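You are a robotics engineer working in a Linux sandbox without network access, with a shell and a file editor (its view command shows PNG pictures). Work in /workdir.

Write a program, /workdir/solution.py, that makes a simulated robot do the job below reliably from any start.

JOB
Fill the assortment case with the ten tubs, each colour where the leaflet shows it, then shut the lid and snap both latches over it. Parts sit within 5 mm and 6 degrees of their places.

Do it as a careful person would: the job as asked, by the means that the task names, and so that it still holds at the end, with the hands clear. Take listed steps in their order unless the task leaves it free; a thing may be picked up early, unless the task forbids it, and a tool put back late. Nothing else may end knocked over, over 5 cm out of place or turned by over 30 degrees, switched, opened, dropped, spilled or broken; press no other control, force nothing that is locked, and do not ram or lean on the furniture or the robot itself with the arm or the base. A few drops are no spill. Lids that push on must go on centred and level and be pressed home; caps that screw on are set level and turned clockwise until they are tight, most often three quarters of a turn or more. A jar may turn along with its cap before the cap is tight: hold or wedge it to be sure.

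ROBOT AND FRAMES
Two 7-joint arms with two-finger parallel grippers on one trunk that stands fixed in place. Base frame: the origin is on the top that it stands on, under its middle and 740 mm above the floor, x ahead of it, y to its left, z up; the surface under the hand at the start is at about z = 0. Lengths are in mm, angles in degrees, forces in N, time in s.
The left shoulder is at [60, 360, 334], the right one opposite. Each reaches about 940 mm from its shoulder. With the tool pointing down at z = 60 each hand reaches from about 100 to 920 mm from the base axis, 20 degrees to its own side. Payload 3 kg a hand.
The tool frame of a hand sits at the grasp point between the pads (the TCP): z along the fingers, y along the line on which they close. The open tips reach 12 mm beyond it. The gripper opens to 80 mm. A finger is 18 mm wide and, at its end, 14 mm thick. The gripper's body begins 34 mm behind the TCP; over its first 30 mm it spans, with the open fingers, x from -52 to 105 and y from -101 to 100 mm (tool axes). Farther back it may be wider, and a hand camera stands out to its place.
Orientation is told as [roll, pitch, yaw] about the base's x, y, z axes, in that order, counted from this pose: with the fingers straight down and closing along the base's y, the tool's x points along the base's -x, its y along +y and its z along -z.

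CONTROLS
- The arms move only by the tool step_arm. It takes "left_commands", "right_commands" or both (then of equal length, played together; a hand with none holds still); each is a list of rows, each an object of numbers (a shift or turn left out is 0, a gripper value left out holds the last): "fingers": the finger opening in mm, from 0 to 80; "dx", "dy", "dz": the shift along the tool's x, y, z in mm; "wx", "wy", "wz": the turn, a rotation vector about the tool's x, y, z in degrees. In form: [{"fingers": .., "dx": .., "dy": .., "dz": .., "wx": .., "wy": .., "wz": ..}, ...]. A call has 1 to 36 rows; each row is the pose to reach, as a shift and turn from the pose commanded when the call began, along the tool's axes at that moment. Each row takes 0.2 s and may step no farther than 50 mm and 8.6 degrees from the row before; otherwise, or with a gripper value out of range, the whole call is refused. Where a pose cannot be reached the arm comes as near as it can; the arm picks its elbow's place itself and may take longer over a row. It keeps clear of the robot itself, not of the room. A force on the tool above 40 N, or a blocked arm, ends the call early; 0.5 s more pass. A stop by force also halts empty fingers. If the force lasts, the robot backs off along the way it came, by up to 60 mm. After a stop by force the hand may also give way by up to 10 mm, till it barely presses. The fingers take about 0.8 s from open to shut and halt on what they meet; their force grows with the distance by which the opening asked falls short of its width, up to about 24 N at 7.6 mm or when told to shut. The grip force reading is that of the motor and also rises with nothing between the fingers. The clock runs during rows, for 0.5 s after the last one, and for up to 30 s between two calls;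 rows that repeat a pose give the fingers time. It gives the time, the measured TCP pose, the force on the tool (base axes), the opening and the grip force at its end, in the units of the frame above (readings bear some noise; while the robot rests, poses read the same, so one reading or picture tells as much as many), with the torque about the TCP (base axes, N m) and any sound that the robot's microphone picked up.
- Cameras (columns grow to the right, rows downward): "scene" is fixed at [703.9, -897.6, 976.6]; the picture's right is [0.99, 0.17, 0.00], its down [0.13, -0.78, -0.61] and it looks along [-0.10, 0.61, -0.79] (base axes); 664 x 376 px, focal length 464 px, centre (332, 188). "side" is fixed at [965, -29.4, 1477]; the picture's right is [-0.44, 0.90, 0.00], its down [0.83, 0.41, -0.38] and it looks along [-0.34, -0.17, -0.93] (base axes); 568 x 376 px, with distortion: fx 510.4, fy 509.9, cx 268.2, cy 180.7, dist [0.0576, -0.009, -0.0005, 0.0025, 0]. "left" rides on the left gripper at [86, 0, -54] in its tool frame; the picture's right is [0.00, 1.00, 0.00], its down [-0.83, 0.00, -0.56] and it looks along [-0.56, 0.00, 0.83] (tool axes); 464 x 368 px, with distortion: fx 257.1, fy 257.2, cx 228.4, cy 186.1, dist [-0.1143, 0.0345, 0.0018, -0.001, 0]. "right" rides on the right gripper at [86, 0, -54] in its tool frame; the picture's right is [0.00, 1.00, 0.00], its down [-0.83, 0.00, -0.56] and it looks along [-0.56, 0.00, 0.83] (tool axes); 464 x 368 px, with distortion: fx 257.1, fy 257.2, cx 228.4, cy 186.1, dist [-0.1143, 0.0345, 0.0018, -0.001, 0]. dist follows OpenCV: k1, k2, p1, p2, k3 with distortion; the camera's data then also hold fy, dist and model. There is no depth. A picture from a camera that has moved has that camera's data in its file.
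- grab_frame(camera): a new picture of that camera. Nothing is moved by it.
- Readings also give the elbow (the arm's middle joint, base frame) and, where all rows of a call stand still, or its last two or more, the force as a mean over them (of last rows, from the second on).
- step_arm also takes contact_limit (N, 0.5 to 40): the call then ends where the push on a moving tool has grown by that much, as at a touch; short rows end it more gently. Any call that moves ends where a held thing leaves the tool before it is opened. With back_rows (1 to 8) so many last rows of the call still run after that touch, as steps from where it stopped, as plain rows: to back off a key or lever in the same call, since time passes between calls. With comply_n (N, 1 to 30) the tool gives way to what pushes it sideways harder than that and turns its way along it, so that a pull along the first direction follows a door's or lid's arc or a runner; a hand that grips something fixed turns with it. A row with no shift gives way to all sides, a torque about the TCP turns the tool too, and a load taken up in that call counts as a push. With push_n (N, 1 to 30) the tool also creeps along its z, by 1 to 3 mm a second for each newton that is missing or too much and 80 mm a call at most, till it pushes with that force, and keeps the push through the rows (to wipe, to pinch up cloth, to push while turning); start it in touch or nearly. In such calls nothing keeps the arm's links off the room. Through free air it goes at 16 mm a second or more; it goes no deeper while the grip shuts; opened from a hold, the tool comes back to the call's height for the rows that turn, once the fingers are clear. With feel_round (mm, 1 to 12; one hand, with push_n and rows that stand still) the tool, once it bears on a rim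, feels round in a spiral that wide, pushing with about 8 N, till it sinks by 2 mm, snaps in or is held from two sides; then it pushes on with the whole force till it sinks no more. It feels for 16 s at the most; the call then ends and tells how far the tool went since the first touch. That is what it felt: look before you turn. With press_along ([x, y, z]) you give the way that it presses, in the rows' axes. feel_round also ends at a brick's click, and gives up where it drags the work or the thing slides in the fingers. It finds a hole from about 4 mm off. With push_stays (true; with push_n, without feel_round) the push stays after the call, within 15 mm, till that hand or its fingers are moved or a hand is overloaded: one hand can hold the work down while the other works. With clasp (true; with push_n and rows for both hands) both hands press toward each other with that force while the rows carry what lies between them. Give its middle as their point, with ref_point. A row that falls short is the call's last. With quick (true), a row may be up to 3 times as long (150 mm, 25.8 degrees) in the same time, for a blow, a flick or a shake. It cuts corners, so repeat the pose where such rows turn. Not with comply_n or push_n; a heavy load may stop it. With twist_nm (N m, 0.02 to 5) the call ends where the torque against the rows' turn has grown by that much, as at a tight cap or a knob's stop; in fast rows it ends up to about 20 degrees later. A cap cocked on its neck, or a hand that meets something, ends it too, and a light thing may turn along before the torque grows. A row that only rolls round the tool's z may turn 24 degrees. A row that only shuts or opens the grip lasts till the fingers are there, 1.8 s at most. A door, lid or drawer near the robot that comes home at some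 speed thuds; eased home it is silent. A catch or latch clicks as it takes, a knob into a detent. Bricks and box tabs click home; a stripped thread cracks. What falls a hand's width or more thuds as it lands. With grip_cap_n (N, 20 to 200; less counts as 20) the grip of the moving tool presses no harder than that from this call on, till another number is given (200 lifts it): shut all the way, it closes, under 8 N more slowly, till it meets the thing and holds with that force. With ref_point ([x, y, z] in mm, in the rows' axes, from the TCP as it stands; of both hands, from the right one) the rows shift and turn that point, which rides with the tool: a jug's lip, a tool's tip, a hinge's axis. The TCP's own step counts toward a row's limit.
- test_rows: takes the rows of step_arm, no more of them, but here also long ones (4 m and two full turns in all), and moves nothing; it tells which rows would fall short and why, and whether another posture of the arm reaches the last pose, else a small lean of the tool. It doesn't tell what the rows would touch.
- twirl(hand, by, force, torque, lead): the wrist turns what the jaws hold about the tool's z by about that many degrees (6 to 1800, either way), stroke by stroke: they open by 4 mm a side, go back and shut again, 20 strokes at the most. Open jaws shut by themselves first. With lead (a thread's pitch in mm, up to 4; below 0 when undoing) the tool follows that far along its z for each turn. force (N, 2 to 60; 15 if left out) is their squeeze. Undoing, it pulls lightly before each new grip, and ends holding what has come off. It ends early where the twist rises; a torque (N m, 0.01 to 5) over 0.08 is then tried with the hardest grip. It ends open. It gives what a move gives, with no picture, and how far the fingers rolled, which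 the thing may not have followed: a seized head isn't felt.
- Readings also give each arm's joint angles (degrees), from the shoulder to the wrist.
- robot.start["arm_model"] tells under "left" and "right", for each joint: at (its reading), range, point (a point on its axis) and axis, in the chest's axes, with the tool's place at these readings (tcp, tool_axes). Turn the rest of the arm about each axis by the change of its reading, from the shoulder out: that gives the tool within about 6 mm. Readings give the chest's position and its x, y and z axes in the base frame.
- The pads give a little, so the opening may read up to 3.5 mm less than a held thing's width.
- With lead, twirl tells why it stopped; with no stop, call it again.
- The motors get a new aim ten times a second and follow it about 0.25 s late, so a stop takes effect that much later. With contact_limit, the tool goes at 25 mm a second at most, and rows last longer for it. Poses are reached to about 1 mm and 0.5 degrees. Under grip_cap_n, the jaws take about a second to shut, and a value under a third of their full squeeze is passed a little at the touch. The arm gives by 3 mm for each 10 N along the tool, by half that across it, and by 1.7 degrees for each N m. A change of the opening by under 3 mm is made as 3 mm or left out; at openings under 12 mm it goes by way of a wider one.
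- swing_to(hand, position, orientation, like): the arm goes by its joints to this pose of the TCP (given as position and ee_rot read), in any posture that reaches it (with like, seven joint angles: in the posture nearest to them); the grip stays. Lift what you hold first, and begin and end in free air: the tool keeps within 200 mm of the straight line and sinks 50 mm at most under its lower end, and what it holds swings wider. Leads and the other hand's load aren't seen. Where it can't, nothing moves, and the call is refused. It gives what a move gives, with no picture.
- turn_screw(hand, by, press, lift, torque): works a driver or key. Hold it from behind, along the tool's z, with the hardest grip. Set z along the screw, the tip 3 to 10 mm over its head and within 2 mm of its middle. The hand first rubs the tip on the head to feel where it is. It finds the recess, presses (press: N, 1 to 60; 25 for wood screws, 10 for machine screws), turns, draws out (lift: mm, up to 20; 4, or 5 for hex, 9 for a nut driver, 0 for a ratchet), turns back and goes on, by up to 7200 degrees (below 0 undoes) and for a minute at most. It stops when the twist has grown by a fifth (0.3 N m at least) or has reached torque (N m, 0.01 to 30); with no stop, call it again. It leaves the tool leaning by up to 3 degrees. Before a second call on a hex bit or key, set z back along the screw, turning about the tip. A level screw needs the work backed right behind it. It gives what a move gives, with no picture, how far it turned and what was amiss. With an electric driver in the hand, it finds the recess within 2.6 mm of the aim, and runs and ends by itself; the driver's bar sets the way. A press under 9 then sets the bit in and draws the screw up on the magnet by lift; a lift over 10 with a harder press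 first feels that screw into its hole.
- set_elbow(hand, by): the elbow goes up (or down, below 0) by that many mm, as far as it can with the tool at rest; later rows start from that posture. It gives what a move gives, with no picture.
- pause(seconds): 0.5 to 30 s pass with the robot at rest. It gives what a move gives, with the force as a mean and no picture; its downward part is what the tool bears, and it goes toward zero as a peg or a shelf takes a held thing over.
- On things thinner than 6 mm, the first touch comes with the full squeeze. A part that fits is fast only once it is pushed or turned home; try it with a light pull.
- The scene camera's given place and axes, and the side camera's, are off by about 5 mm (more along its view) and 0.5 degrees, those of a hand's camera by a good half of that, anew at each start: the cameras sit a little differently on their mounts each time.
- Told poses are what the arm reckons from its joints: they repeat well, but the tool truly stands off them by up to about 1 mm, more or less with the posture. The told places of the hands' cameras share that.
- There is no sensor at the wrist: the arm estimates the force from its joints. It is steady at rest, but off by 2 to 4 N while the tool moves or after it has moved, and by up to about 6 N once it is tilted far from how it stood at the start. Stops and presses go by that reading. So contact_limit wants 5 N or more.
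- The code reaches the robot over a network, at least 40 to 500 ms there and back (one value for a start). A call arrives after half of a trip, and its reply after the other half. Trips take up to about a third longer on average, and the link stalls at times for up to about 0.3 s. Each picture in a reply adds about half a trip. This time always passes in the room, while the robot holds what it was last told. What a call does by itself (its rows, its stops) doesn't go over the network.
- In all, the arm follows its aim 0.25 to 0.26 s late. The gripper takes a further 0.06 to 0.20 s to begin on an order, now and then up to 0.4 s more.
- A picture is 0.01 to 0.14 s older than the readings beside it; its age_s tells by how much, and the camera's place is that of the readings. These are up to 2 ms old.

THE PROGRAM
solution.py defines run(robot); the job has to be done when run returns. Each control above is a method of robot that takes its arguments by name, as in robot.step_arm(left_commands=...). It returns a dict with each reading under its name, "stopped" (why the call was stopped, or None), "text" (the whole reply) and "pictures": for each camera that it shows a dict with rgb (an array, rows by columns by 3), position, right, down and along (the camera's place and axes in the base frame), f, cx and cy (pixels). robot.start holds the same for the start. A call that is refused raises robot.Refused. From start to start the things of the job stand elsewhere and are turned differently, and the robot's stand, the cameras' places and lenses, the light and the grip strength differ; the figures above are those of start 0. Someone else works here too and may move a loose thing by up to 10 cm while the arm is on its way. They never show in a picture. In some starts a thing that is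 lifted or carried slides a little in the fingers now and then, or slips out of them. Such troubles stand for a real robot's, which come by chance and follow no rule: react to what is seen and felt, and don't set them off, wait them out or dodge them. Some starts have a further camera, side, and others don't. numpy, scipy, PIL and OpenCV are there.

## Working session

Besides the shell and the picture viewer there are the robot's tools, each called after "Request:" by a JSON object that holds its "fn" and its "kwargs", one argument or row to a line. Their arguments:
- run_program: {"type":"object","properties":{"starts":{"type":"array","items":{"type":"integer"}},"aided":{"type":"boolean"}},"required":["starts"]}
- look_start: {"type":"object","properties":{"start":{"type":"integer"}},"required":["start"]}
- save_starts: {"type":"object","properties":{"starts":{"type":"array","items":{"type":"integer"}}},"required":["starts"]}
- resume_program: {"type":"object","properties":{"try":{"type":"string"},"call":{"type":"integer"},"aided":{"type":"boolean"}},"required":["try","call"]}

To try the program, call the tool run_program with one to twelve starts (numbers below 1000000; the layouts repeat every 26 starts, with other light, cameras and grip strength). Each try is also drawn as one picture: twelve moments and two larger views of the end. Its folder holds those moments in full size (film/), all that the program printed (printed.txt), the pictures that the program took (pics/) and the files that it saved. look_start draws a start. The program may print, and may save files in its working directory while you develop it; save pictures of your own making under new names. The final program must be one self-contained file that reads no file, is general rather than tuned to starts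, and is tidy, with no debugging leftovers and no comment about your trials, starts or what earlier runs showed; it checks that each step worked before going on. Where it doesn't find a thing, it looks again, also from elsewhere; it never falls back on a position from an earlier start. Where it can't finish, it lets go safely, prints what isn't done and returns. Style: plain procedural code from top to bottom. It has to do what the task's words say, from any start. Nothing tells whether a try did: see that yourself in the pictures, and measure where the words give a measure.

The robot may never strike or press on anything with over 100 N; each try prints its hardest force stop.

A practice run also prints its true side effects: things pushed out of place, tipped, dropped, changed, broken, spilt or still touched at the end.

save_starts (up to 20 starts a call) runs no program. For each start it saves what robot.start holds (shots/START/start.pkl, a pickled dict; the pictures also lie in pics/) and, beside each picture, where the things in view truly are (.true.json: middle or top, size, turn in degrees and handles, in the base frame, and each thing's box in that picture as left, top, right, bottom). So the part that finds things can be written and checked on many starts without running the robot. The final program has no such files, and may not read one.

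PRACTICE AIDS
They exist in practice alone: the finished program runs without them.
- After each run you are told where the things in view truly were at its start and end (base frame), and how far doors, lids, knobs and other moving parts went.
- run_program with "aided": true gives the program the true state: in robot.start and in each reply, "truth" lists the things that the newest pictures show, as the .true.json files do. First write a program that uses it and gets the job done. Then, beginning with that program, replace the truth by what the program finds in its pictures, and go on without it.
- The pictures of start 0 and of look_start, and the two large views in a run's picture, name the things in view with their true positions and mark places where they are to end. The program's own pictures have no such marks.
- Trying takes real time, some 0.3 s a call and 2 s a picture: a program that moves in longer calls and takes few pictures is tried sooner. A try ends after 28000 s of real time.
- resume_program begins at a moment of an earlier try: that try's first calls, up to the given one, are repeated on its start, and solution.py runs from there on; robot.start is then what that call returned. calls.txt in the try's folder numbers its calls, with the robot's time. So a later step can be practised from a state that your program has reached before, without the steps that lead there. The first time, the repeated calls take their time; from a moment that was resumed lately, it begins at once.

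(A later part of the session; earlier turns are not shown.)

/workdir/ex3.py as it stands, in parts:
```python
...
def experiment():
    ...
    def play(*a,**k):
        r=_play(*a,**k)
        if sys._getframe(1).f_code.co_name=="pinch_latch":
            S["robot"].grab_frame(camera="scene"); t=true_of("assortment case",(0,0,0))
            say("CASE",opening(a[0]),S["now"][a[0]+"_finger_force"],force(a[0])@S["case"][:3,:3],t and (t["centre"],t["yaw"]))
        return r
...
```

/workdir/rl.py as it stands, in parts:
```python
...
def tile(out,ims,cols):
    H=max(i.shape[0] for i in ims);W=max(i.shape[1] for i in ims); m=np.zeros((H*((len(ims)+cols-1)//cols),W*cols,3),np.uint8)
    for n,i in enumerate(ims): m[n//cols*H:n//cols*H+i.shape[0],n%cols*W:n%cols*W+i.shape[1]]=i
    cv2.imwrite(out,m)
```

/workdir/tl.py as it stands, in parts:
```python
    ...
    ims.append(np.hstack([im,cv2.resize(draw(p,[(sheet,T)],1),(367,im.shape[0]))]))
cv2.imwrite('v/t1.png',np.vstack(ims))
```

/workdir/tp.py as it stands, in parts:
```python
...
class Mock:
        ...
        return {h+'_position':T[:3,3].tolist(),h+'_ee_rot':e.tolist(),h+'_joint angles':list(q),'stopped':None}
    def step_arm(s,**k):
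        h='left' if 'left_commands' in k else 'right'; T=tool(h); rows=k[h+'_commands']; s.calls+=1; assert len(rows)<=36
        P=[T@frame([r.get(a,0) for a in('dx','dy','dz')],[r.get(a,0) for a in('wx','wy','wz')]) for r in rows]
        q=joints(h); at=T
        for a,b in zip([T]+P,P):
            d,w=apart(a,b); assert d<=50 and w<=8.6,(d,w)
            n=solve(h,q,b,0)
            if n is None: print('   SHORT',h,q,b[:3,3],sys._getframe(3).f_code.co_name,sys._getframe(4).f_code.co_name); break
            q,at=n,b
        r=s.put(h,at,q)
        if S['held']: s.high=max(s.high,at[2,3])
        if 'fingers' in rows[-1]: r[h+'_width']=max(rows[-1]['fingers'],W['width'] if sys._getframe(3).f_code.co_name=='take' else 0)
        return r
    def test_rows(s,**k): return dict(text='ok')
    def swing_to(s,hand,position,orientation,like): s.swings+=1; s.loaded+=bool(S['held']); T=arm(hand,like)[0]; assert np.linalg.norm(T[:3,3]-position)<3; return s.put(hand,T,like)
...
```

Request:
{"fn": "run_program", "kwargs": {
  "starts": [111,113,114,115,116,117,118,119,120,121,122,123]
}}

```text
start 111: the program ran to its end; ended at 929 s after 521 calls; force stops 0; side effects: none; picture: runs/039_start111/film.png
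truly, at the start (base frame, mm): assortment case middle [491.0, -181.0, 26.0], turned 176.0 degrees; red tub middle [478.0, -308.0, 28.0], turned 172.0 degrees; yellow tub middle [468.0, -565.0, 29.0], turned 159.0 degrees; yellow tub middle [568.0, 172.0, 34.0], turned 90.0 degrees; green tub middle [601.0, -325.0, 30.0], turned -170.0 degrees; white tub middle [462.0, 180.0, 34.0], turned 24.0 degrees; orange tub middle [579.0, -616.0, 22.0], turned 105.0 degrees; blue tub middle [534.0, -444.0, 34.0], turned 111.0 degrees; green tub middle [650.0, 20.0, 19.0], turned 11.0 degrees; blue tub middle [498.0, 27.0, 34.0], turned 23.0 degrees; red tub middle [568.0, 100.0, 34.0], turned 90.0 degrees; case lid middle [485.0, -265.0, 113.0], turned to 108.0 degrees (shut 0.0, open 108.0); left case latch middle [571.0, -111.0, 35.0], turned to 65.0 degrees (shut 0.0, open 65.0); right tub board middle [520.0, 100.0, 6.0], turned 90.0 degrees; right case latch middle [422.0, -100.0, 35.0], turned to 65.0 degrees (shut 0.0, open 65.0); left tub board middle [517.0, -441.0, 6.0], turned 87.0 degrees
truly, at the end (base frame, mm): assortment case middle [492.0, -182.0, 26.0], turned 176.0 degrees; red tub middle [386.0, -205.0, 28.0], turned -4.0 degrees; yellow tub middle [515.0, -159.0, 28.0], turned 176.0 degrees; yellow tub middle [555.0, -160.0, 28.0], turned -4.0 degrees; green tub middle [469.0, -210.0, 28.0], turned -4.0 degrees; white tub middle [411.0, -151.0, 28.0], turned -4.0 degrees; orange tub middle [571.0, -219.0, 28.0], turned 177.0 degrees; blue tub middle [511.0, -214.0, 28.0], turned 176.0 degrees; green tub middle [474.0, -154.0, 28.0], turned -4.0 degrees; blue tub middle [427.0, -207.0, 28.0], turned -5.0 degrees; red tub middle [596.0, -164.0, 28.0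], turned 176.0 degrees; blue cloth middle [514.0, 532.0, 20.0], its own corners [[509.0, 412.0, 1.0], [471.0, 524.0, 3.0], [592.0, 590.0, 1.0], [570.0, 465.0, 1.0]], 29% lying open; left tub board middle [517.0, -441.0, 6.0], turned 87.0 degrees
truly, parts that move: case lid turns from 0 (shut) to 108 (open) degrees: 108 at the start, -0 to 108 on the way, -0 at the end; left case latch turns from 0 (shut) to 65 (open) degrees: 65 at the start, -0 to 65 on the way, -0 at the end; right case latch turns from 0 (shut) to 65 (open) degrees: 65 at the start, 0 to 65 on the way, 0 at the end
Done: ten tubs seated, the lid shut and both latches snapped.

start 113: the program ran to its end; ended at 834 s after 467 calls; force stops 0; side effects: none; picture: runs/039_start113/film.png
truly, at the start (base frame, mm): assortment case middle [450.0, -218.0, 26.0], turned -68.0 degrees; red tub middle [430.0, -409.0, 34.0], turned -52.0 degrees; yellow tub middle [537.0, -555.0, 34.0], turned 125.0 degrees; yellow tub middle [484.0, 134.0, 34.0], turned 1.0 degrees; green tub middle [541.0, -421.0, 34.0], turned 86.0 degrees; white tub middle [418.0, 95.0, 34.0], turned 91.0 degrees; orange tub middle [422.0, -545.0, 34.0], turned 90.0 degrees; blue tub middle [440.0, -651.0, 22.0], turned 6.0 degrees; green tub middle [528.0, -24.0, 34.0], turned -59.0 degrees; blue tub middle [419.0, -22.0, 34.0], turned 91.0 degrees; red tub middle [513.0, 63.0, 34.0], turned 89.0 degrees; left tub board middle [470.0, -500.0, 6.0], turned 90.0 degrees; case lid middle [528.0, -186.0, 113.0], turned to 108.0 degrees (shut 0.0, open 108.0); right case latch middle [408.0, -315.0, 35.0], turned to 65.0 degrees (shut 0.0, open 65.0); left case latch middle [352.0, -176.0, 35.0],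 turned to 65.0 degrees (shut 0.0, open 65.0); right tub board middle [467.0, 51.0, 6.0], turned 91.0 degrees
truly, at the end (base frame, mm): assortment case middle [450.0, -218.0, 26.0], turned -68.0 degrees; red tub middle [517.0, -302.0, 28.0], turned -68.0 degrees; yellow tub middle [419.0, -210.0, 28.0], turned 112.0 degrees; yellow tub middle [405.0, -171.0, 28.0], turned -68.0 degrees; green tub middle [434.0, -247.0, 28.0], turned 112.0 degrees; white tub middle [458.0, -304.0, 28.0], turned 112.0 degrees; orange tub middle [448.0, -130.0, 28.0], turned -68.0 degrees; blue tub middle [501.0, -265.0, 28.0], turned -68.0 degrees; green tub middle [485.0, -226.0, 28.0], turned 113.0 degrees; blue tub middle [471.0, -188.0, 28.0], turned 112.0 degrees; red tub middle [387.0, -131.0, 28.0], turned 112.0 degrees; blue cloth middle [464.0, 482.0, 20.0], its own corners [[459.0, 362.0, 1.0], [421.0, 474.0, 3.0], [542.0, 540.0, 1.0], [520.0, 415.0, 1.0]], 29% lying open; left tub board middle [470.0, -500.0, 6.0], turned 90.0 degrees
truly, parts that move: case lid turns from 0 (shut) to 108 (open) degrees: 108 at the start, -0 to 108 on the way, -0 at the end; right case latch turns from 0 (shut) to 65 (open) degrees: 65 at the start, -0 to 65 on the way, -0 at the end; left case latch turns from 0 (shut) to 65 (open) degrees: 65 at the start, -0 to 65 on the way, -0 at the end
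Done: ten tubs seated, the lid shut and both latches snapped.

start 114: the program ran to its end; ended at 528 s after 380 calls; force stops 0; side effects: none; picture: runs/039_start114/film.png
truly, at the start (base frame, mm): assortment case middle [504.0, -149.0, 26.0], turned 95.0 degrees; red tub middle [462.0, -396.0, 34.0], turned -90.0 degrees; yellow tub middle [568.0, -450.0, 34.0], turned 90.0 degrees; yellow tub middle [540.0, 195.0, 34.0], turned 97.0 degrees; green tub middle [541.0, -351.0, 34.0], turned 42.0 degrees; white tub middle [439.0, 120.0, 34.0], turned -164.0 degrees; orange tub middle [457.0, -497.0, 34.0], turned 81.0 degrees; blue tub middle [551.0, -529.0, 34.0], turned -177.0 degrees; green tub middle [598.0, 47.0, 34.0], turned 39.0 degrees; blue tub middle [463.0, 41.0, 34.0], turned 97.0 degrees; red tub middle [549.0, 124.0, 34.0], turned 97.0 degrees; case lid middle [420.0, -156.0, 113.0], turned to 108.0 degrees (shut 0.0, open 108.0); right case latch middle [572.0, -68.0, 35.0], turned to 65.0 degrees (shut 0.0, open 65.0); right tub board middle [502.0, 118.0, 6.0], turned 97.0 degrees; left tub board middle [520.0, -450.0, 6.0], turned 90.0 degrees; left case latch middle [585.0, -217.0, 35.0], turned to 65.0 degrees (shut 0.0, open 65.0)
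truly, at the end (base frame, mm): assortment case middle [504.0, -151.0, 26.0], turned 94.0 degrees; red tub middle [537.0, -252.0, 28.0], turned -86.0 degrees; yellow tub middle [534.0, -211.0, 28.0], turned 94.0 degrees; yellow tub middle [531.0, -170.0, 28.0], turned 94.0 degrees; green tub middle [471.0, -133.0, 28.0], turned 94.0 degrees; white tub middle [522.0, -67.0, 28.0], turned -86.0 degrees; orange tub middle [480.0, -236.0, 28.0], turned 94.0 degrees; blue tub middle [476.0, -175.0, 28.0], turned -86.0 degrees; green tub middle [526.0, -129.0, 28.0], turned 94.0 degrees; blue tub middle [467.0, -92.0, 28.0], turned 95.0 degrees; red tub middle [465.0, -52.0, 28.0], turned 95.0 degrees; blue cloth middle [515.0, 532.0, 20.0], its own corners [[509.0, 412.0, 1.0], [471.0, 524.0, 3.0], [592.0, 590.0, 1.0], [571.0, 465.0, 1.0]], 29% lying open; left tub board middle [520.0, -450.0, 6.0], turned 90.0 degrees
truly, parts that move: case lid turns from 0 (shut) to 108 (open) degrees: 108 at the start, -0 to 108 on the way, -0 at the end; right case latch turns from 0 (shut) to 65 (open) degrees: 65 at the start, -0 to 65 on the way, -0 at the end; left case latch turns from 0 (shut) to 65 (open) degrees: 65 at the start, -0 to 65 on the way, -0 at the end
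Done: ten tubs seated, the lid shut and both latches snapped.

start 115: the program ran to its end; ended at 707 s after 451 calls; force stops 0; side effects: none; picture: runs/039_start115/film.png
truly, at the start (base frame, mm): assortment case middle [480.0, -182.0, 26.0], turned 84.0 degrees; red tub middle [501.0, -370.0, 34.0], turned 157.0 degrees; yellow tub middle [564.0, -468.0, 34.0], turned 88.0 degrees; yellow tub middle [568.0, 172.0, 34.0], turned 90.0 degrees; green tub middle [648.0, -398.0, 19.0], turned 169.0 degrees; white tub middle [431.0, 124.0, 34.0], turned -142.0 degrees; orange tub middle [467.0, -510.0, 34.0], turned 88.0 degrees; blue tub middle [559.0, -563.0, 34.0], turned 73.0 degrees; green tub middle [431.0, 252.0, 19.0], turned 106.0 degrees; blue tub middle [520.0, 2.0, 34.0], turned 20.0 degrees; red tub middle [555.0, 108.0, 34.0], turned -167.0 degrees; left tub board middle [516.0, -467.0, 6.0], turned 88.0 degrees; left case latch middle [548.0, -263.0, 35.0], turned to 65.0 degrees (shut 0.0, open 65.0); case lid middle [397.0, -173.0, 113.0], turned to 108.0 degrees (shut 0.0, open 108.0); right case latch middle [562.0, -114.0, 35.0], turned to 65.0 degrees (shut 0.0, open 65.0); right tub board middle [520.0, 100.0, 6.0], turned 90.0 degrees
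truly, at the end (base frame, mm): assortment case middle [480.0, -181.0, 26.0], turned 84.0 degrees; red tub middle [495.0, -286.0, 28.0], turned 85.0 degrees; yellow tub middle [499.0, -246.0, 28.0], turned 84.0 degrees; yellow tub middle [503.0, -205.0, 28.0], turned 84.0 degrees; green tub middle [507.0, -164.0, 28.0], turned -94.0 degrees; white tub middle [513.0, -101.0, 28.0], turned -96.0 degrees; orange tub middle [442.0, -261.0, 28.0], turned 85.0 degrees; blue tub middle [447.0, -200.0, 28.0], turned 86.0 degrees; green tub middle [451.0, -159.0, 28.0], turned 85.0 degrees; blue tub middle [455.0, -118.0, 28.0], turned -95.0 degrees; red tub middle [459.0, -77.0, 28.0], turned 85.0 degrees; blue cloth middle [514.0, 532.0, 20.0], its own corners [[509.0, 412.0, 1.0], [471.0, 524.0, 3.0], [592.0, 590.0, 1.0], [570.0, 465.0, 1.0]], 29% lying open; left tub board middle [516.0, -467.0, 6.0], turned 88.0 degrees
truly, parts that move: left case latch turns from 0 (shut) to 65 (open) degrees: 65 at the start, 0 to 65 on the way, -0 at the end; case lid turns from 0 (shut) to 108 (open) degrees: 108 at the start, -0 to 108 on the way, -0 at the end; right case latch turns from 0 (shut) to 65 (open) degrees: 65 at the start, -0 to 65 on the way, -0 at the end
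Done: ten tubs seated, the lid shut and both latches snapped.

start 116: the program ran to its end; ended at 666 s after 440 calls; force stops 0; side effects: none; picture: runs/039_start116/film.png
truly, at the start (base frame, mm): assortment case middle [490.0, -174.0, 26.0], turned 90.0 degrees; red tub middle [611.0, -313.0, 22.0], turned -167.0 degrees; yellow tub middle [578.0, -517.0, 34.0], turned 75.0 degrees; yellow tub middle [532.0, 181.0, 34.0], turned -132.0 degrees; green tub middle [477.0, -330.0, 28.0], turned 90.0 degrees; white tub middle [440.0, 138.0, 34.0], turned -37.0 degrees; orange tub middle [510.0, -609.0, 22.0], turned -11.0 degrees; blue tub middle [452.0, -462.0, 34.0], turned -23.0 degrees; green tub middle [580.0, 14.0, 34.0], turned -138.0 degrees; blue tub middle [493.0, 16.0, 34.0], turned 18.0 degrees; red tub middle [557.0, 88.0, 34.0], turned 96.0 degrees; right case latch middle [565.0, -99.0, 35.0], turned to 65.0 degrees (shut 0.0, open 65.0); right tub board middle [510.0, 83.0, 6.0], turned 96.0 degrees; left tub board middle [520.0, -450.0, 6.0], turned 90.0 degrees; case lid middle [406.0, -174.0, 113.0], turned to 108.0 degrees (shut 0.0, open 108.0); left case latch middle [565.0, -249.0, 35.0], turned to 65.0 degrees (shut 0.0, open 65.0)
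truly, at the end (base frame, mm): assortment case middle [489.0, -174.0, 26.0], turned 89.0 degrees; red tub middle [513.0, -277.0, 28.0], turned 89.0 degrees; yellow tub middle [514.0, -237.0, 28.0], turned 90.0 degrees; yellow tub middle [514.0, -194.0, 28.0], turned -90.0 degrees; green tub middle [459.0, -154.0, 28.0], turned 89.0 degrees; white tub middle [515.0, -93.0, 28.0], turned -91.0 degrees; orange tub middle [458.0, -257.0, 28.0], turned 89.0 degrees; blue tub middle [458.0, -194.0, 28.0], turned 90.0 degrees; green tub middle [514.0, -154.0, 28.0], turned -92.0 degrees; blue tub middle [458.0, -114.0, 28.0], turned -91.0 degrees; red tub middle [460.0, -71.0, 28.0], turned 89.0 degrees; blue cloth middle [514.0, 532.0, 20.0], its own corners [[509.0, 412.0, 1.0], [471.0, 524.0, 3.0], [592.0, 590.0, 1.0], [570.0, 465.0, 1.0]], 29% lying open; left tub board middle [520.0, -450.0, 6.0], turned 90.0 degrees
truly, parts that move: right case latch turns from 0 (shut) to 65 (open) degrees: 65 at the start, -0 to 65 on the way, -0 at the end; case lid turns from 0 (shut) to 108 (open) degrees: 108 at the start, -0 to 108 on the way, -0 at the end; left case latch turns from 0 (shut) to 65 (open) degrees: 65 at the start, -0 to 65 on the way, -0 at the end
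Done: ten tubs seated, the lid shut and both latches snapped.

start 117: the program ran to its end; ended at 784 s after 460 calls; force stops 1, the hardest at 40 N; side effects: none; picture: runs/039_start117/film.png
truly, at the start (base frame, mm): assortment case middle [469.0, -180.0, 26.0], turned 100.0 degrees; red tub middle [433.0, -396.0, 34.0], turned -136.0 degrees; yellow tub middle [518.0, -450.0, 34.0], turned 90.0 degrees; yellow tub middle [519.0, 194.0, 34.0], turned 50.0 degrees; green tub middle [503.0, -364.0, 34.0], turned 4.0 degrees; white tub middle [381.0, 131.0, 34.0], turned -49.0 degrees; orange tub middle [460.0, -596.0, 22.0], turned -165.0 degrees; blue tub middle [432.0, -479.0, 34.0], turned -170.0 degrees; green tub middle [518.0, 28.0, 34.0], turned 90.0 degrees; blue tub middle [419.0, 3.0, 34.0], turned 173.0 degrees; red tub middle [518.0, 100.0, 34.0], turned 90.0 degrees; right case latch middle [529.0, -93.0, 35.0], turned to 65.0 degrees (shut 0.0, open 65.0); case lid middle [386.0, -195.0, 113.0], turned to 108.0 degrees (shut 0.0, open 108.0); left tub board middle [470.0, -450.0, 6.0], turned 90.0 degrees; left case latch middle [556.0, -240.0, 35.0], turned to 65.0 degrees (shut 0.0, open 65.0); right tub board middle [470.0, 100.0, 6.0], turned 90.0 degrees
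truly, at the end (base frame, mm): assortment case middle [468.0, -181.0, 26.0], turned 100.0 degrees; red tub middle [510.0, -278.0, 28.0], turned -80.0 degrees; yellow tub middle [504.0, -238.0, 28.0], turned 99.0 degrees; yellow tub middle [496.0, -197.0, 28.0], turned 99.0 degrees; green tub middle [435.0, -166.0, 28.0], turned 100.0 degrees; white tub middle [479.0, -95.0, 28.0], turned -80.0 degrees; orange tub middle [452.0, -267.0, 28.0], turned 99.0 degrees; blue tub middle [442.0, -206.0, 28.0], turned -80.0 degrees; green tub middle [490.0, -157.0, 28.0], turned 99.0 degrees; blue tub middle [426.0, -125.0, 28.0], turned 100.0 degrees; red tub middle [421.0, -85.0, 28.0], turned 100.0 degrees; blue cloth middle [464.0, 532.0, 20.0], its own corners [[459.0, 412.0, 1.0], [421.0, 524.0, 3.0], [542.0, 590.0, 1.0], [520.0, 465.0, 1.0]], 29% lying open; left tub board middle [470.0, -450.0, 6.0], turned 90.0 degrees
truly, parts that move: right case latch turns from 0 (shut) to 65 (open) degrees: 65 at the start, -0 to 65 on the way, -0 at the end; case lid turns from 0 (shut) to 108 (open) degrees: 108 at the start, -0 to 108 on the way, -0 at the end; left case latch turns from 0 (shut) to 65 (open) degrees: 65 at the start, -0 to 65 on the way, -0 at the end
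Done: ten tubs seated, the lid shut and both latches snapped.

start 118: the program ran to its end; ended at 1910 s after 858 calls; force stops 0; side effects: none; picture: runs/039_start118/film.png
truly, at the start (base frame, mm): assortment case middle [433.0, -234.0, 26.0], turned 86.0 degrees; red tub middle [554.0, -353.0, 22.0], turned -71.0 degrees; yellow tub middle [502.0, -513.0, 34.0], turned 93.0 degrees; yellow tub middle [488.0, 171.0, 30.0], turned -173.0 degrees; green tub middle [485.0, -457.0, 34.0], turned -96.0 degrees; white tub middle [383.0, 86.0, 34.0], turned 49.0 degrees; orange tub middle [422.0, -545.0, 34.0], turned 90.0 degrees; blue tub middle [523.0, -643.0, 22.0], turned -156.0 degrees; green tub middle [518.0, -22.0, 34.0], turned 90.0 degrees; blue tub middle [423.0, -72.0, 27.0], turned -91.0 degrees; red tub middle [478.0, 49.0, 34.0], turned -126.0 degrees; right case latch middle [513.0, -164.0, 35.0], turned to 65.0 degrees (shut 0.0, open 65.0); case lid middle [349.0, -228.0, 113.0], turned to 108.0 degrees (shut 0.0, open 108.0); right tub board middle [470.0, 50.0, 6.0], turned 90.0 degrees; left case latch middle [503.0, -313.0, 35.0], turned to 65.0 degrees (shut 0.0, open 65.0); left tub board middle [470.0, -500.0, 6.0], turned 90.0 degrees
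truly, at the end (base frame, mm): assortment case middle [433.0, -234.0, 26.0], turned 86.0 degrees; red tub middle [554.0, -353.0, 22.0], turned -71.0 degrees; yellow tub middle [502.0, -513.0, 34.0], turned 93.0 degrees; yellow tub middle [431.0, 260.0, 22.0], turned 165.0 degrees; green tub middle [611.0, -9.0, 22.0], turned -102.0 degrees; white tub middle [465.0, -153.0, 28.0], turned 86.0 degrees; orange tub middle [412.0, -276.0, 32.0], turned 66.0 degrees; blue tub middle [406.0, -170.0, 28.0], turned -94.0 degrees; green tub middle [461.0, -213.0, 28.0], turned 86.0 degrees; blue tub middle [461.0, 81.0, 34.0], turned -80.0 degrees; red tub middle [409.0, -130.0, 28.0], turned -93.0 degrees; blue cloth middle [464.0, 482.0, 20.0], its own corners [[459.0, 362.0, 1.0], [421.0, 474.0, 3.0], [542.0, 540.0, 1.0], [520.0, 415.0, 1.0]], 29% lying open; left tub board middle [470.0, -500.0, 6.0], turned 90.0 degrees
truly, parts that move: right case latch turns from 0 (shut) to 65 (open) degrees: 65 at the start, 65 to 65 on the way, 65 at the end; case lid turns from 0 (shut) to 108 (open) degrees: 108 at the start, 108 to 108 on the way, 108 at the end; left case latch turns from 0 (shut) to 65 (open) degrees: 65 at the start, 65 to 65 on the way, 65 at the end
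Not done: tubs not seated (orange, red, yellow, yellow, blue, green); the lid and the latches are open.

start 119: the program ran to its end; ended at 780 s after 454 calls; force stops 0; side effects: none; picture: runs/039_start119/film.png
truly, at the start (base frame, mm): assortment case middle [506.0, -167.0, 26.0], turned 15.0 degrees; red tub middle [469.0, -383.0, 34.0], turned 93.0 degrees; yellow tub middle [548.0, -421.0, 34.0], turned 133.0 degrees; yellow tub middle [543.0, 197.0, 34.0], turned 67.0 degrees; green tub middle [614.0, -305.0, 19.0], turned 70.0 degrees; white tub middle [443.0, 135.0, 34.0], turned 86.0 degrees; orange tub middle [458.0, -540.0, 34.0], turned -17.0 degrees; blue tub middle [588.0, -521.0, 34.0], turned -74.0 degrees; green tub middle [580.0, 30.0, 34.0], turned 101.0 degrees; blue tub middle [492.0, 41.0, 34.0], turned 7.0 degrees; red tub middle [567.0, 101.0, 34.0], turned 101.0 degrees; case lid middle [484.0, -86.0, 113.0], turned to 108.0 degrees (shut 0.0, open 108.0); right tub board middle [519.0, 92.0, 6.0], turned 101.0 degrees; right case latch middle [598.0, -220.0, 35.0], turned to 65.0 degrees (shut 0.0, open 65.0); left tub board middle [520.0, -453.0, 6.0], turned 93.0 degrees; left case latch middle [453.0, -259.0, 35.0], turned to 65.0 degrees (shut 0.0, open 65.0)
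truly, at the end (base frame, mm): assortment case middle [505.0, -166.0, 26.0], turned 15.0 degrees; red tub middle [413.0, -218.0, 28.0], turned 16.0 degrees; yellow tub middle [453.0, -207.0, 28.0], turned -165.0 degrees; yellow tub middle [492.0, -196.0, 28.0], turned 15.0 degrees; green tub middle [532.0, -184.0, 28.0], turned -164.0 degrees; white tub middle [591.0, -168.0, 28.0], turned 16.0 degrees; orange tub middle [418.0, -159.0, 28.0], turned -165.0 degrees; blue tub middle [478.0, -143.0, 28.0], turned 16.0 degrees; green tub middle [517.0, -132.0, 28.0], turned 16.0 degrees; blue tub middle [558.0, -120.0, 28.0], turned -164.0 degrees; red tub middle [597.0, -109.0, 28.0], turned 16.0 degrees; blue cloth middle [514.0, 532.0, 20.0], its own corners [[509.0, 412.0, 1.0], [471.0, 524.0, 3.0], [592.0, 590.0, 1.0], [570.0, 465.0, 1.0]], 29% lying open; left tub board middle [520.0, -453.0, 6.0], turned 93.0 degrees
truly, parts that move: case lid turns from 0 (shut) to 108 (open) degrees: 108 at the start, -0 to 108 on the way, -0 at the end; right case latch turns from 0 (shut) to 65 (open) degrees: 65 at the start, -0 to 65 on the way, -0 at the end; left case latch turns from 0 (shut) to 65 (open) degrees: 65 at the start, -0 to 65 on the way, -0 at the end
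Done: ten tubs seated, the lid shut and both latches snapped.

start 120: the program ran to its end; ended at 584 s after 372 calls; force stops 1, the hardest at 40 N; side effects: none; picture: runs/039_start120/film.png
truly, at the start (base frame, mm): assortment case middle [459.0, -211.0, 26.0], turned 168.0 degrees; red tub middle [558.0, -370.0, 22.0], turned -99.0 degrees; yellow tub middle [459.0, -645.0, 22.0], turned -110.0 degrees; yellow tub middle [518.0, 122.0, 34.0], turned 90.0 degrees; green tub middle [518.0, -428.0, 34.0], turned 90.0 degrees; white tub middle [393.0, 119.0, 34.0], turned 44.0 degrees; orange tub middle [439.0, -465.0, 34.0], turned -84.0 degrees; blue tub middle [526.0, -545.0, 34.0], turned 148.0 degrees; green tub middle [522.0, -44.0, 34.0], turned -110.0 degrees; blue tub middle [412.0, -3.0, 34.0], turned 90.0 degrees; red tub middle [518.0, 50.0, 34.0], turned 90.0 degrees; case lid middle [441.0, -293.0, 113.0], turned to 108.0 degrees (shut 0.0, open 108.0); left case latch middle [549.0, -153.0, 35.0], turned to 65.0 degrees (shut 0.0, open 65.0); right case latch middle [402.0, -121.0, 35.0], turned to 65.0 degrees (shut 0.0, open 65.0); right tub board middle [470.0, 50.0, 6.0], turned 90.0 degrees; left tub board middle [470.0, -500.0, 6.0], turned 90.0 degrees
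truly, at the end (base frame, mm): assortment case middle [459.0, -212.0, 26.0], turned 167.0 degrees; red tub middle [565.0, -210.0, 28.0], turned -12.0 degrees; yellow tub middle [526.0, -201.0, 28.0], turned -13.0 degrees; yellow tub middle [486.0, -192.0, 28.0], turned 167.0 degrees; green tub middle [433.0, -238.0, 28.0], turned 168.0 degrees; white tub middle [387.0, -170.0, 28.0], turned -13.0 degrees; orange tub middle [533.0, -260.0, 28.0], turned -12.0 degrees; blue tub middle [473.0, -246.0, 28.0], turned 168.0 degrees; green tub middle [446.0, -184.0, 28.0], turned -12.0 degrees; blue tub middle [392.0, -228.0, 28.0], turned 168.0 degrees; red tub middle [352.0, -218.0, 28.0], turned 167.0 degrees; blue cloth middle [464.0, 482.0, 20.0], its own corners [[459.0, 362.0, 1.0], [421.0, 474.0, 3.0], [542.0, 540.0, 1.0], [520.0, 415.0, 1.0]], 29% lying open; left tub board middle [470.0, -500.0, 6.0], turned 90.0 degrees
truly, parts that move: case lid turns from 0 (shut) to 108 (open) degrees: 108 at the start, -0 to 108 on the way, -0 at the end; left case latch turns from 0 (shut) to 65 (open) degrees: 65 at the start, -0 to 65 on the way, -0 at the end; right case latch turns from 0 (shut) to 65 (open) degrees: 65 at the start, -0 to 65 on the way, -0 at the end
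Done: ten tubs seated, the lid shut and both latches snapped.

start 121: the program ran to its end; ended at 620 s after 415 calls; force stops 0; side effects: none; picture: runs/039_start121/film.png
truly, at the start (base frame, mm): assortment case middle [498.0, -145.0, 26.0], turned 1.0 degrees; red tub middle [476.0, -338.0, 34.0], turned 85.0 degrees; yellow tub middle [556.0, -510.0, 34.0], turned -119.0 degrees; yellow tub middle [500.0, 191.0, 34.0], turned 30.0 degrees; green tub middle [615.0, -290.0, 28.0], turned 163.0 degrees; white tub middle [431.0, 107.0, 34.0], turned 5.0 degrees; orange tub middle [450.0, -480.0, 34.0], turned 146.0 degrees; blue tub middle [565.0, -618.0, 22.0], turned -63.0 degrees; green tub middle [563.0, 43.0, 34.0], turned 94.0 degrees; blue tub middle [468.0, 37.0, 34.0], turned 94.0 degrees; red tub middle [559.0, 115.0, 34.0], turned 94.0 degrees; case lid middle [497.0, -60.0, 113.0], turned to 108.0 degrees (shut 0.0, open 108.0); right tub board middle [511.0, 112.0, 6.0], turned 94.0 degrees; left tub board middle [518.0, -413.0, 6.0], turned 85.0 degrees; left case latch middle [424.0, -220.0, 35.0], turned to 65.0 degrees (shut 0.0, open 65.0); assortment leaflet middle [218.0, 98.0, 133.0], turned 87.0 degrees
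truly, at the end (base frame, mm): assortment case middle [498.0, -144.0, 26.0], turned 0.0 degrees; red tub middle [395.0, -169.0, 28.0], turned -180.0 degrees; yellow tub middle [479.0, -169.0, 28.0], turned -1.0 degrees; yellow tub middle [438.0, -169.0, 28.0], turned 0.0 degrees; green tub middle [519.0, -170.0, 28.0], turned 180.0 degrees; white tub middle [580.0, -169.0, 28.0], turned 0.0 degrees; orange tub middle [415.0, -113.0, 28.0], turned -180.0 degrees; blue tub middle [560.0, -112.0, 28.0], turned 0.0 degrees; green tub middle [519.0, -113.0, 28.0], turned 180.0 degrees; blue tub middle [476.0, -113.0, 28.0], turned -180.0 degrees; red tub middle [600.0, -113.0, 28.0], turned 180.0 degrees; blue cloth middle [514.0, 532.0, 20.0], its own corners [[509.0, 412.0, 1.0], [471.0, 524.0, 3.0], [592.0, 590.0, 1.0], [570.0, 465.0, 1.0]], 29% lying open
truly, parts that move: case lid turns from 0 (shut) to 108 (open) degrees: 108 at the start, -0 to 108 on the way, -0 at the end; left case latch turns from 0 (shut) to 65 (open) degrees: 65 at the start, -0 to 65 on the way, -0 at the end; right case latch turns from 0 (shut) to 65 (open) degrees: 65 at the start, -0 to 65 on the way, -0 at the end
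Done: ten tubs seated, the lid shut and both latches snapped.

start 122: the program ran to its end; ended at 491 s after 352 calls; force stops 0; side effects: none; picture: runs/039_start122/film.png
truly, at the start (base frame, mm): assortment case middle [494.0, -174.0, 26.0], turned 91.0 degrees; red tub middle [464.0, -368.0, 34.0], turned 90.0 degrees; yellow tub middle [560.0, -440.0, 34.0], turned 90.0 degrees; yellow tub middle [553.0, 194.0, 34.0], turned 126.0 degrees; green tub middle [560.0, -368.0, 34.0], turned 90.0 degrees; white tub middle [453.0, 180.0, 34.0], turned 134.0 degrees; orange tub middle [451.0, -454.0, 34.0], turned -169.0 degrees; blue tub middle [569.0, -577.0, 22.0], turned -167.0 degrees; green tub middle [568.0, 28.0, 34.0], turned 90.0 degrees; blue tub middle [477.0, 9.0, 34.0], turned 55.0 degrees; red tub middle [568.0, 100.0, 34.0], turned 90.0 degrees; left tub board middle [512.0, -440.0, 6.0], turned 90.0 degrees; case lid middle [409.0, -175.0, 113.0], turned to 108.0 degrees (shut 0.0, open 108.0); left case latch middle [570.0, -247.0, 35.0], turned to 65.0 degrees (shut 0.0, open 65.0); right case latch middle [568.0, -97.0, 35.0], turned to 65.0 degrees (shut 0.0, open 65.0); right tub board middle [520.0, 100.0, 6.0], turned 90.0 degrees
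truly, at the end (base frame, mm): assortment case middle [493.0, -173.0, 26.0], turned 91.0 degrees; red tub middle [521.0, -276.0, 28.0], turned 91.0 degrees; yellow tub middle [520.0, -236.0, 28.0], turned 91.0 degrees; yellow tub middle [520.0, -195.0, 28.0], turned 91.0 degrees; green tub middle [463.0, -154.0, 28.0], turned 91.0 degrees; white tub middle [517.0, -93.0, 28.0], turned 91.0 degrees; orange tub middle [464.0, -255.0, 28.0], turned -89.0 degrees; blue tub middle [462.0, -194.0, 28.0], turned -90.0 degrees; green tub middle [519.0, -154.0, 28.0], turned 91.0 degrees; blue tub middle [462.0, -114.0, 28.0], turned 91.0 degrees; red tub middle [461.0, -73.0, 28.0], turned 91.0 degrees; blue cloth middle [514.0, 532.0, 20.0], its own corners [[509.0, 412.0, 1.0], [471.0, 524.0, 3.0], [592.0, 590.0, 1.0], [570.0, 465.0, 1.0]], 29% lying open; left tub board middle [512.0, -440.0, 6.0], turned 90.0 degrees
truly, parts that move: case lid turns from 0 (shut) to 108 (open) degrees: 108 at the start, -0 to 108 on the way, -0 at the end; left case latch turns from 0 (shut) to 65 (open) degrees: 65 at the start, 0 to 65 on the way, -0 at the end; right case latch turns from 0 (shut) to 65 (open) degrees: 65 at the start, 0 to 65 on the way, 0 at the end
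Done: ten tubs seated, the lid shut and both latches snapped.

start 123: the program ran to its end; ended at 697 s after 416 calls; force stops 0; side effects: none; picture: runs/039_start123/film.png
truly, at the start (base frame, mm): assortment case middle [483.0, -228.0, 26.0], turned -47.0 degrees; red tub middle [493.0, -451.0, 34.0], turned 128.0 degrees; yellow tub middle [577.0, -522.0, 34.0], turned -106.0 degrees; yellow tub middle [561.0, 158.0, 34.0], turned 120.0 degrees; green tub middle [568.0, -428.0, 34.0], turned 90.0 degrees; white tub middle [473.0, 98.0, 34.0], turned 92.0 degrees; orange tub middle [465.0, -621.0, 31.0], turned -52.0 degrees; blue tub middle [558.0, -596.0, 34.0], turned 36.0 degrees; green tub middle [572.0, -17.0, 34.0], turned 92.0 degrees; blue tub middle [493.0, -31.0, 34.0], turned 119.0 degrees; red tub middle [545.0, 62.0, 34.0], turned -92.0 degrees; case lid middle [544.0, -170.0, 113.0], turned to 108.0 degrees (shut 0.0, open 108.0); right case latch middle [480.0, -334.0, 35.0], turned to 65.0 degrees (shut 0.0, open 65.0); left tub board middle [520.0, -500.0, 6.0], turned 90.0 degrees; right tub board middle [522.0, 54.0, 6.0], turned 92.0 degrees; left case latch middle [377.0, -225.0, 35.0], turned to 65.0 degrees (shut 0.0, open 65.0)
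truly, at the end (base frame, mm): assortment case middle [483.0, -228.0, 26.0], turned -47.0 degrees; red tub middle [576.0, -282.0, 28.0], turned 133.0 degrees; yellow tub middle [451.0, -229.0, 28.0], turned -47.0 degrees; yellow tub middle [422.0, -199.0, 28.0], turned 133.0 degrees; green tub middle [478.0, -259.0, 28.0], turned 132.0 degrees; white tub middle [521.0, -305.0, 28.0], turned 134.0 degrees; orange tub middle [450.0, -146.0, 28.0], turned -47.0 degrees; blue tub middle [548.0, -251.0, 28.0], turned -47.0 degrees; green tub middle [521.0, -222.0, 28.0], turned 133.0 degrees; blue tub middle [492.0, -192.0, 28.0], turned -47.0 degrees; red tub middle [394.0, -170.0, 28.0], turned -47.0 degrees; blue cloth middle [514.0, 482.0, 20.0], its own corners [[509.0, 362.0, 1.0], [471.0, 474.0, 3.0], [592.0, 540.0, 1.0], [570.0, 415.0, 1.0]], 29% lying open; left tub board middle [520.0, -500.0, 6.0], turned 90.0 degrees
truly, parts that move: case lid turns from 0 (shut) to 108 (open) degrees: 108 at the start, -0 to 108 on the way, -0 at the end; right case latch turns from 0 (shut) to 65 (open) degrees: 65 at the start, -0 to 65 on the way, -0 at the end; left case latch turns from 0 (shut) to 65 (open) degrees: 65 at the start, 0 to 65 on the way, -0 at the end
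Done: ten tubs seated, the lid shut and both latches snapped.
```

```bash
cd /workdir && cp solution.py final1.py && cp -r src src_039; ls runs/039_start118 runs/039_start118/film; ls runs/039_start118/pics | grep png | tr '\n' ' '
```

```text
runs/039_start118:
calls.txt
film
film.png
pics
printed.txt
solution.py

runs/039_start118/film:
00_0s.png
01_53s.png
02_103s.png
03_166s.png
04_276s.png
05_438s.png
06_619s.png
07_824s.png
08_1019s.png
09_1276s.png
10_1587s.png
11_1910s.png
000_left.png 000_right.png 000_scene.png 000_side.png 008_right.png 011_right.png 015_right.png 018_right.png 025_left.png 029_left.png 032_left.png 037_left.png 041_left.png 044_left.png 048_left.png 057_right.png 060_right.png 064_right.png 068_right.png 072_right.png 078_right.png 086_right.png 093_right.png 097_right.png 100_right.png 104_right.png 111_right.png 121_right.png 127_right.png 130_right.png 139_right.png 142_right.png 148_left.png 151_left.png 155_left.png 159_left.png 164_left.png 168_left.png 175_left.png 178_left.png 181_left.png 185_left.png 191_left.png 194_left.png 200_left.png 204_left.png 207_left.png 211_left.png 216_left.png 220_left.png 226_left.png 229_left.png 233_left.png 237_left.png 242_left.png 245_left.png 252_left.png 255_left.png 258_left.png 262_left.png 267_left.png 270_left.png 277_left.png 280_left.png 283_left.png 287_left.png 292_left.png 295_left.png 302_left.png 305_left.png 308_left.png 312_left.png 319_left.png 322_left.png 325_left.png 329_left.png 336_left.png 339_left.png 342_left.png 346_left.png 351_left.png 354_left.png 360_left.png 364_left.png 367_left.png 373_left.png 376_left.png 382_left.png 387_left.png 392_left.png 395_left.png 403_left.png 406_left.png 411_right.png 414_right.png 420_right.png 429_right.png 434_right.png 437_right.png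 441_right.png 444_right.png 447_right.png 451_right.png 457_right.png 462_right.png 471_left.png 474_left.png 477_left.png 485_right.png 490_right.png 493_right.png 499_right.png 502_right.png 506_right.png 509_right.png 514_right.png 523_right.png 528_right.png 532_right.png 535_right.png 540_right.png 543_right.png 552_left.png 555_left.png 558_left.png 564_right.png 570_right.png 573_right.png 582_left.png 585_left.png 588_left.png 596_right.png 601_right.png 604_right.png 613_left.png 616_left.png 619_left.png 623_left.png 630_left.png 633_left.png 636_left.png 639_left.png 644_left.png 648_left.png 655_left.png 658_left.png 661_left.png 664_left.png 669_left.png 672_left.png 678_left.png 682_left.png 685_left.png 691_right.png 696_right.png 700_right.png 706_right.png 710_right.png 713_right.png 716_right.png 723_right.png 726_right.png 729_right.png 733_right.png 738_right.png 741_right.png 747_right.png 750_right.png 753_right.png 756_right.png 761_right.png 765_right.png 771_right.png 774_right.png 777_right.png 780_right.png 785_right.png 788_right.png 794_right.png 798_right.png 801_right.png 804_right.png 809_right.png 812_right.png 818_right.png 821_right.png 824_right.png 828_right.png 833_right.png 836_right.png 842_right.png 845_right.png 848_right.png 851_right.png 856_right.png 859_right.png 866_right.png 869_right.png 872_right.png 875_right.png 878_right.png 881_right.png 884_right.png 887_right.png 890_right.png 893_right.png 896_right.png 899_right.png 902_right.png 905_right.png 908_right.png 915_left.png 918_left.png 921_left.png 
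```

View /workdir/runs/039_start118/film.png

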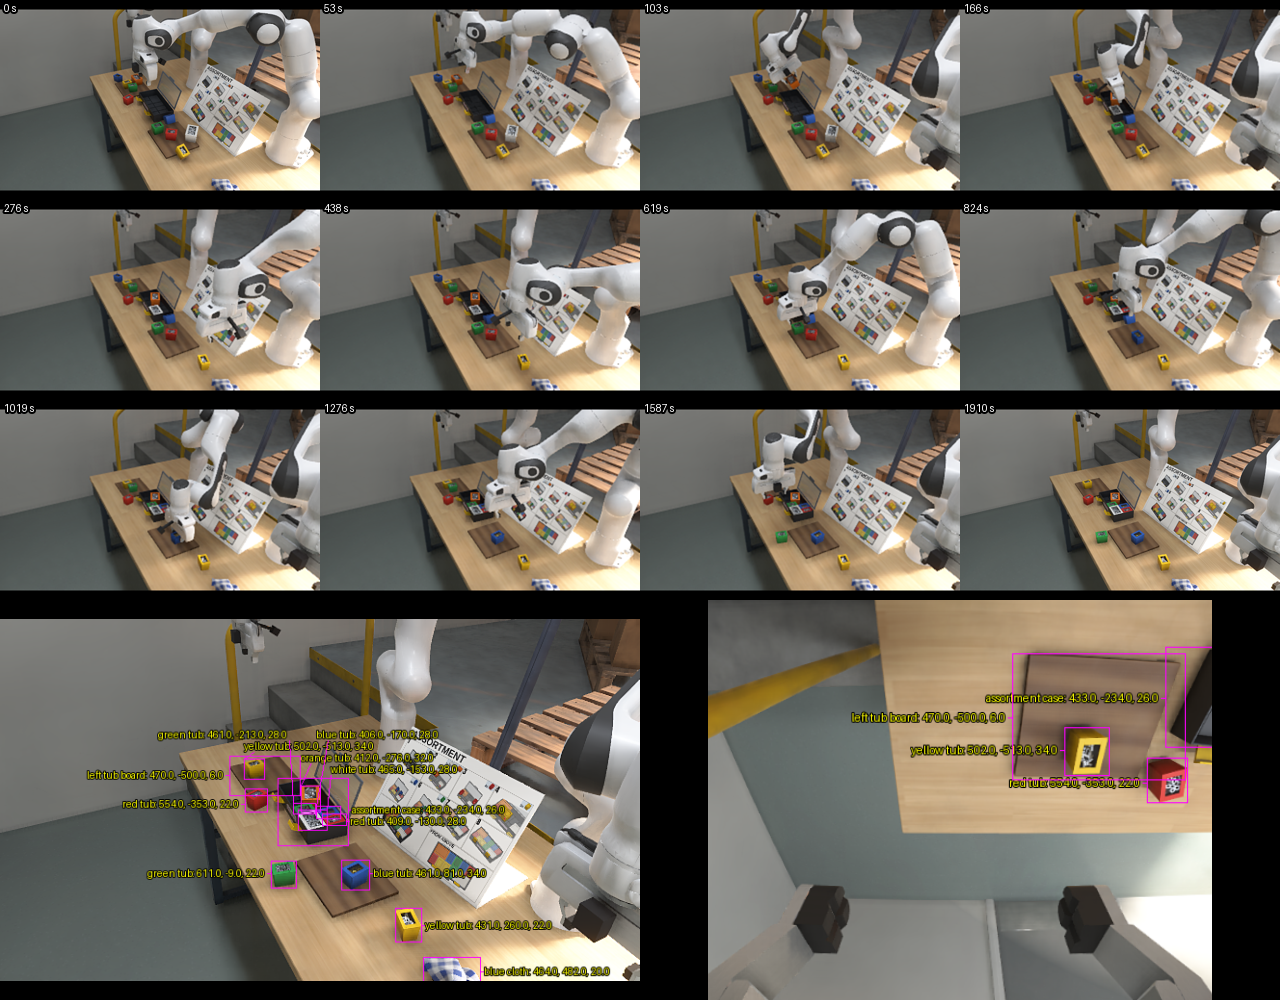

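```bash
cd /workdir && python3 - <<'E'
from rl import *
d='runs/039_start118/pics/'
names=['072_right','078_right','086_right','093_right','097_right','100_right','104_right','111_right','121_right','127_right','130_right','139_right']
ims=[]
for n in names:
    im=cv2.imread(d+n+'.png'); cv2.putText(im,n,(5,20),0,0.6,(255,255,255),2); ims.append(im)
tile('v/t1.png',ims,4)
E
sed -n '66,135p' runs/039_start118/calls.txt | tr '\n' ';' | sed 's/ s / /g; s/step_arm/S/g; s/test_rows/T/g; s/grab_frame/PIC/g'
```

```text
66 97.4 S;67 97.7 T;68 99.4 S;69 99.5 T;70 101.2 S;71 101.3 PIC;72 101.7 T;73 102.7 S;74 104.0 S;75 104.1 T;76 107.4 S;77 107.5 PIC;78 107.7 T;79 111.0 S;80 111.1 PIC;81 111.3 T;82 114.6 S;83 114.7 PIC;84 117.0 T;85 121.4 S;86 121.5 PIC;87 123.4 S;88 126.4 S;89 128.2 S;90 130.8 S;91 130.9 PIC;92 131.3 T;93 133.6 S;94 133.7 T;95 135.6 S;96 135.7 T;97 137.0 S;98 138.4 S;99 139.7 S;100 139.8 PIC;101 141.0 S;102 144.1 S;103 145.3 S;104 147.3 S;105 147.5 PIC;106 147.7 T;107 151.0 S;108 151.1 PIC;109 151.3 T;110 157.0 S;111 159.2 S;112 160.6 S;113 164.3 S;114 166.3 S;115 166.4 PIC;116 166.6 T;117 168.6 S;118 168.8 PIC;119 170.0 T;120 175.7 S;121 175.8 T;122 179.5 S;123 179.6 PIC;124 179.8 T;125 183.1 S;126 183.2 PIC;127 183.4 T;128 186.7 S;129 186.8 PIC;130 196.4 T;131 200.0 S;132 200.2 PIC;133 202.0 S;134 205.0 S;135 206.8 S;
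```

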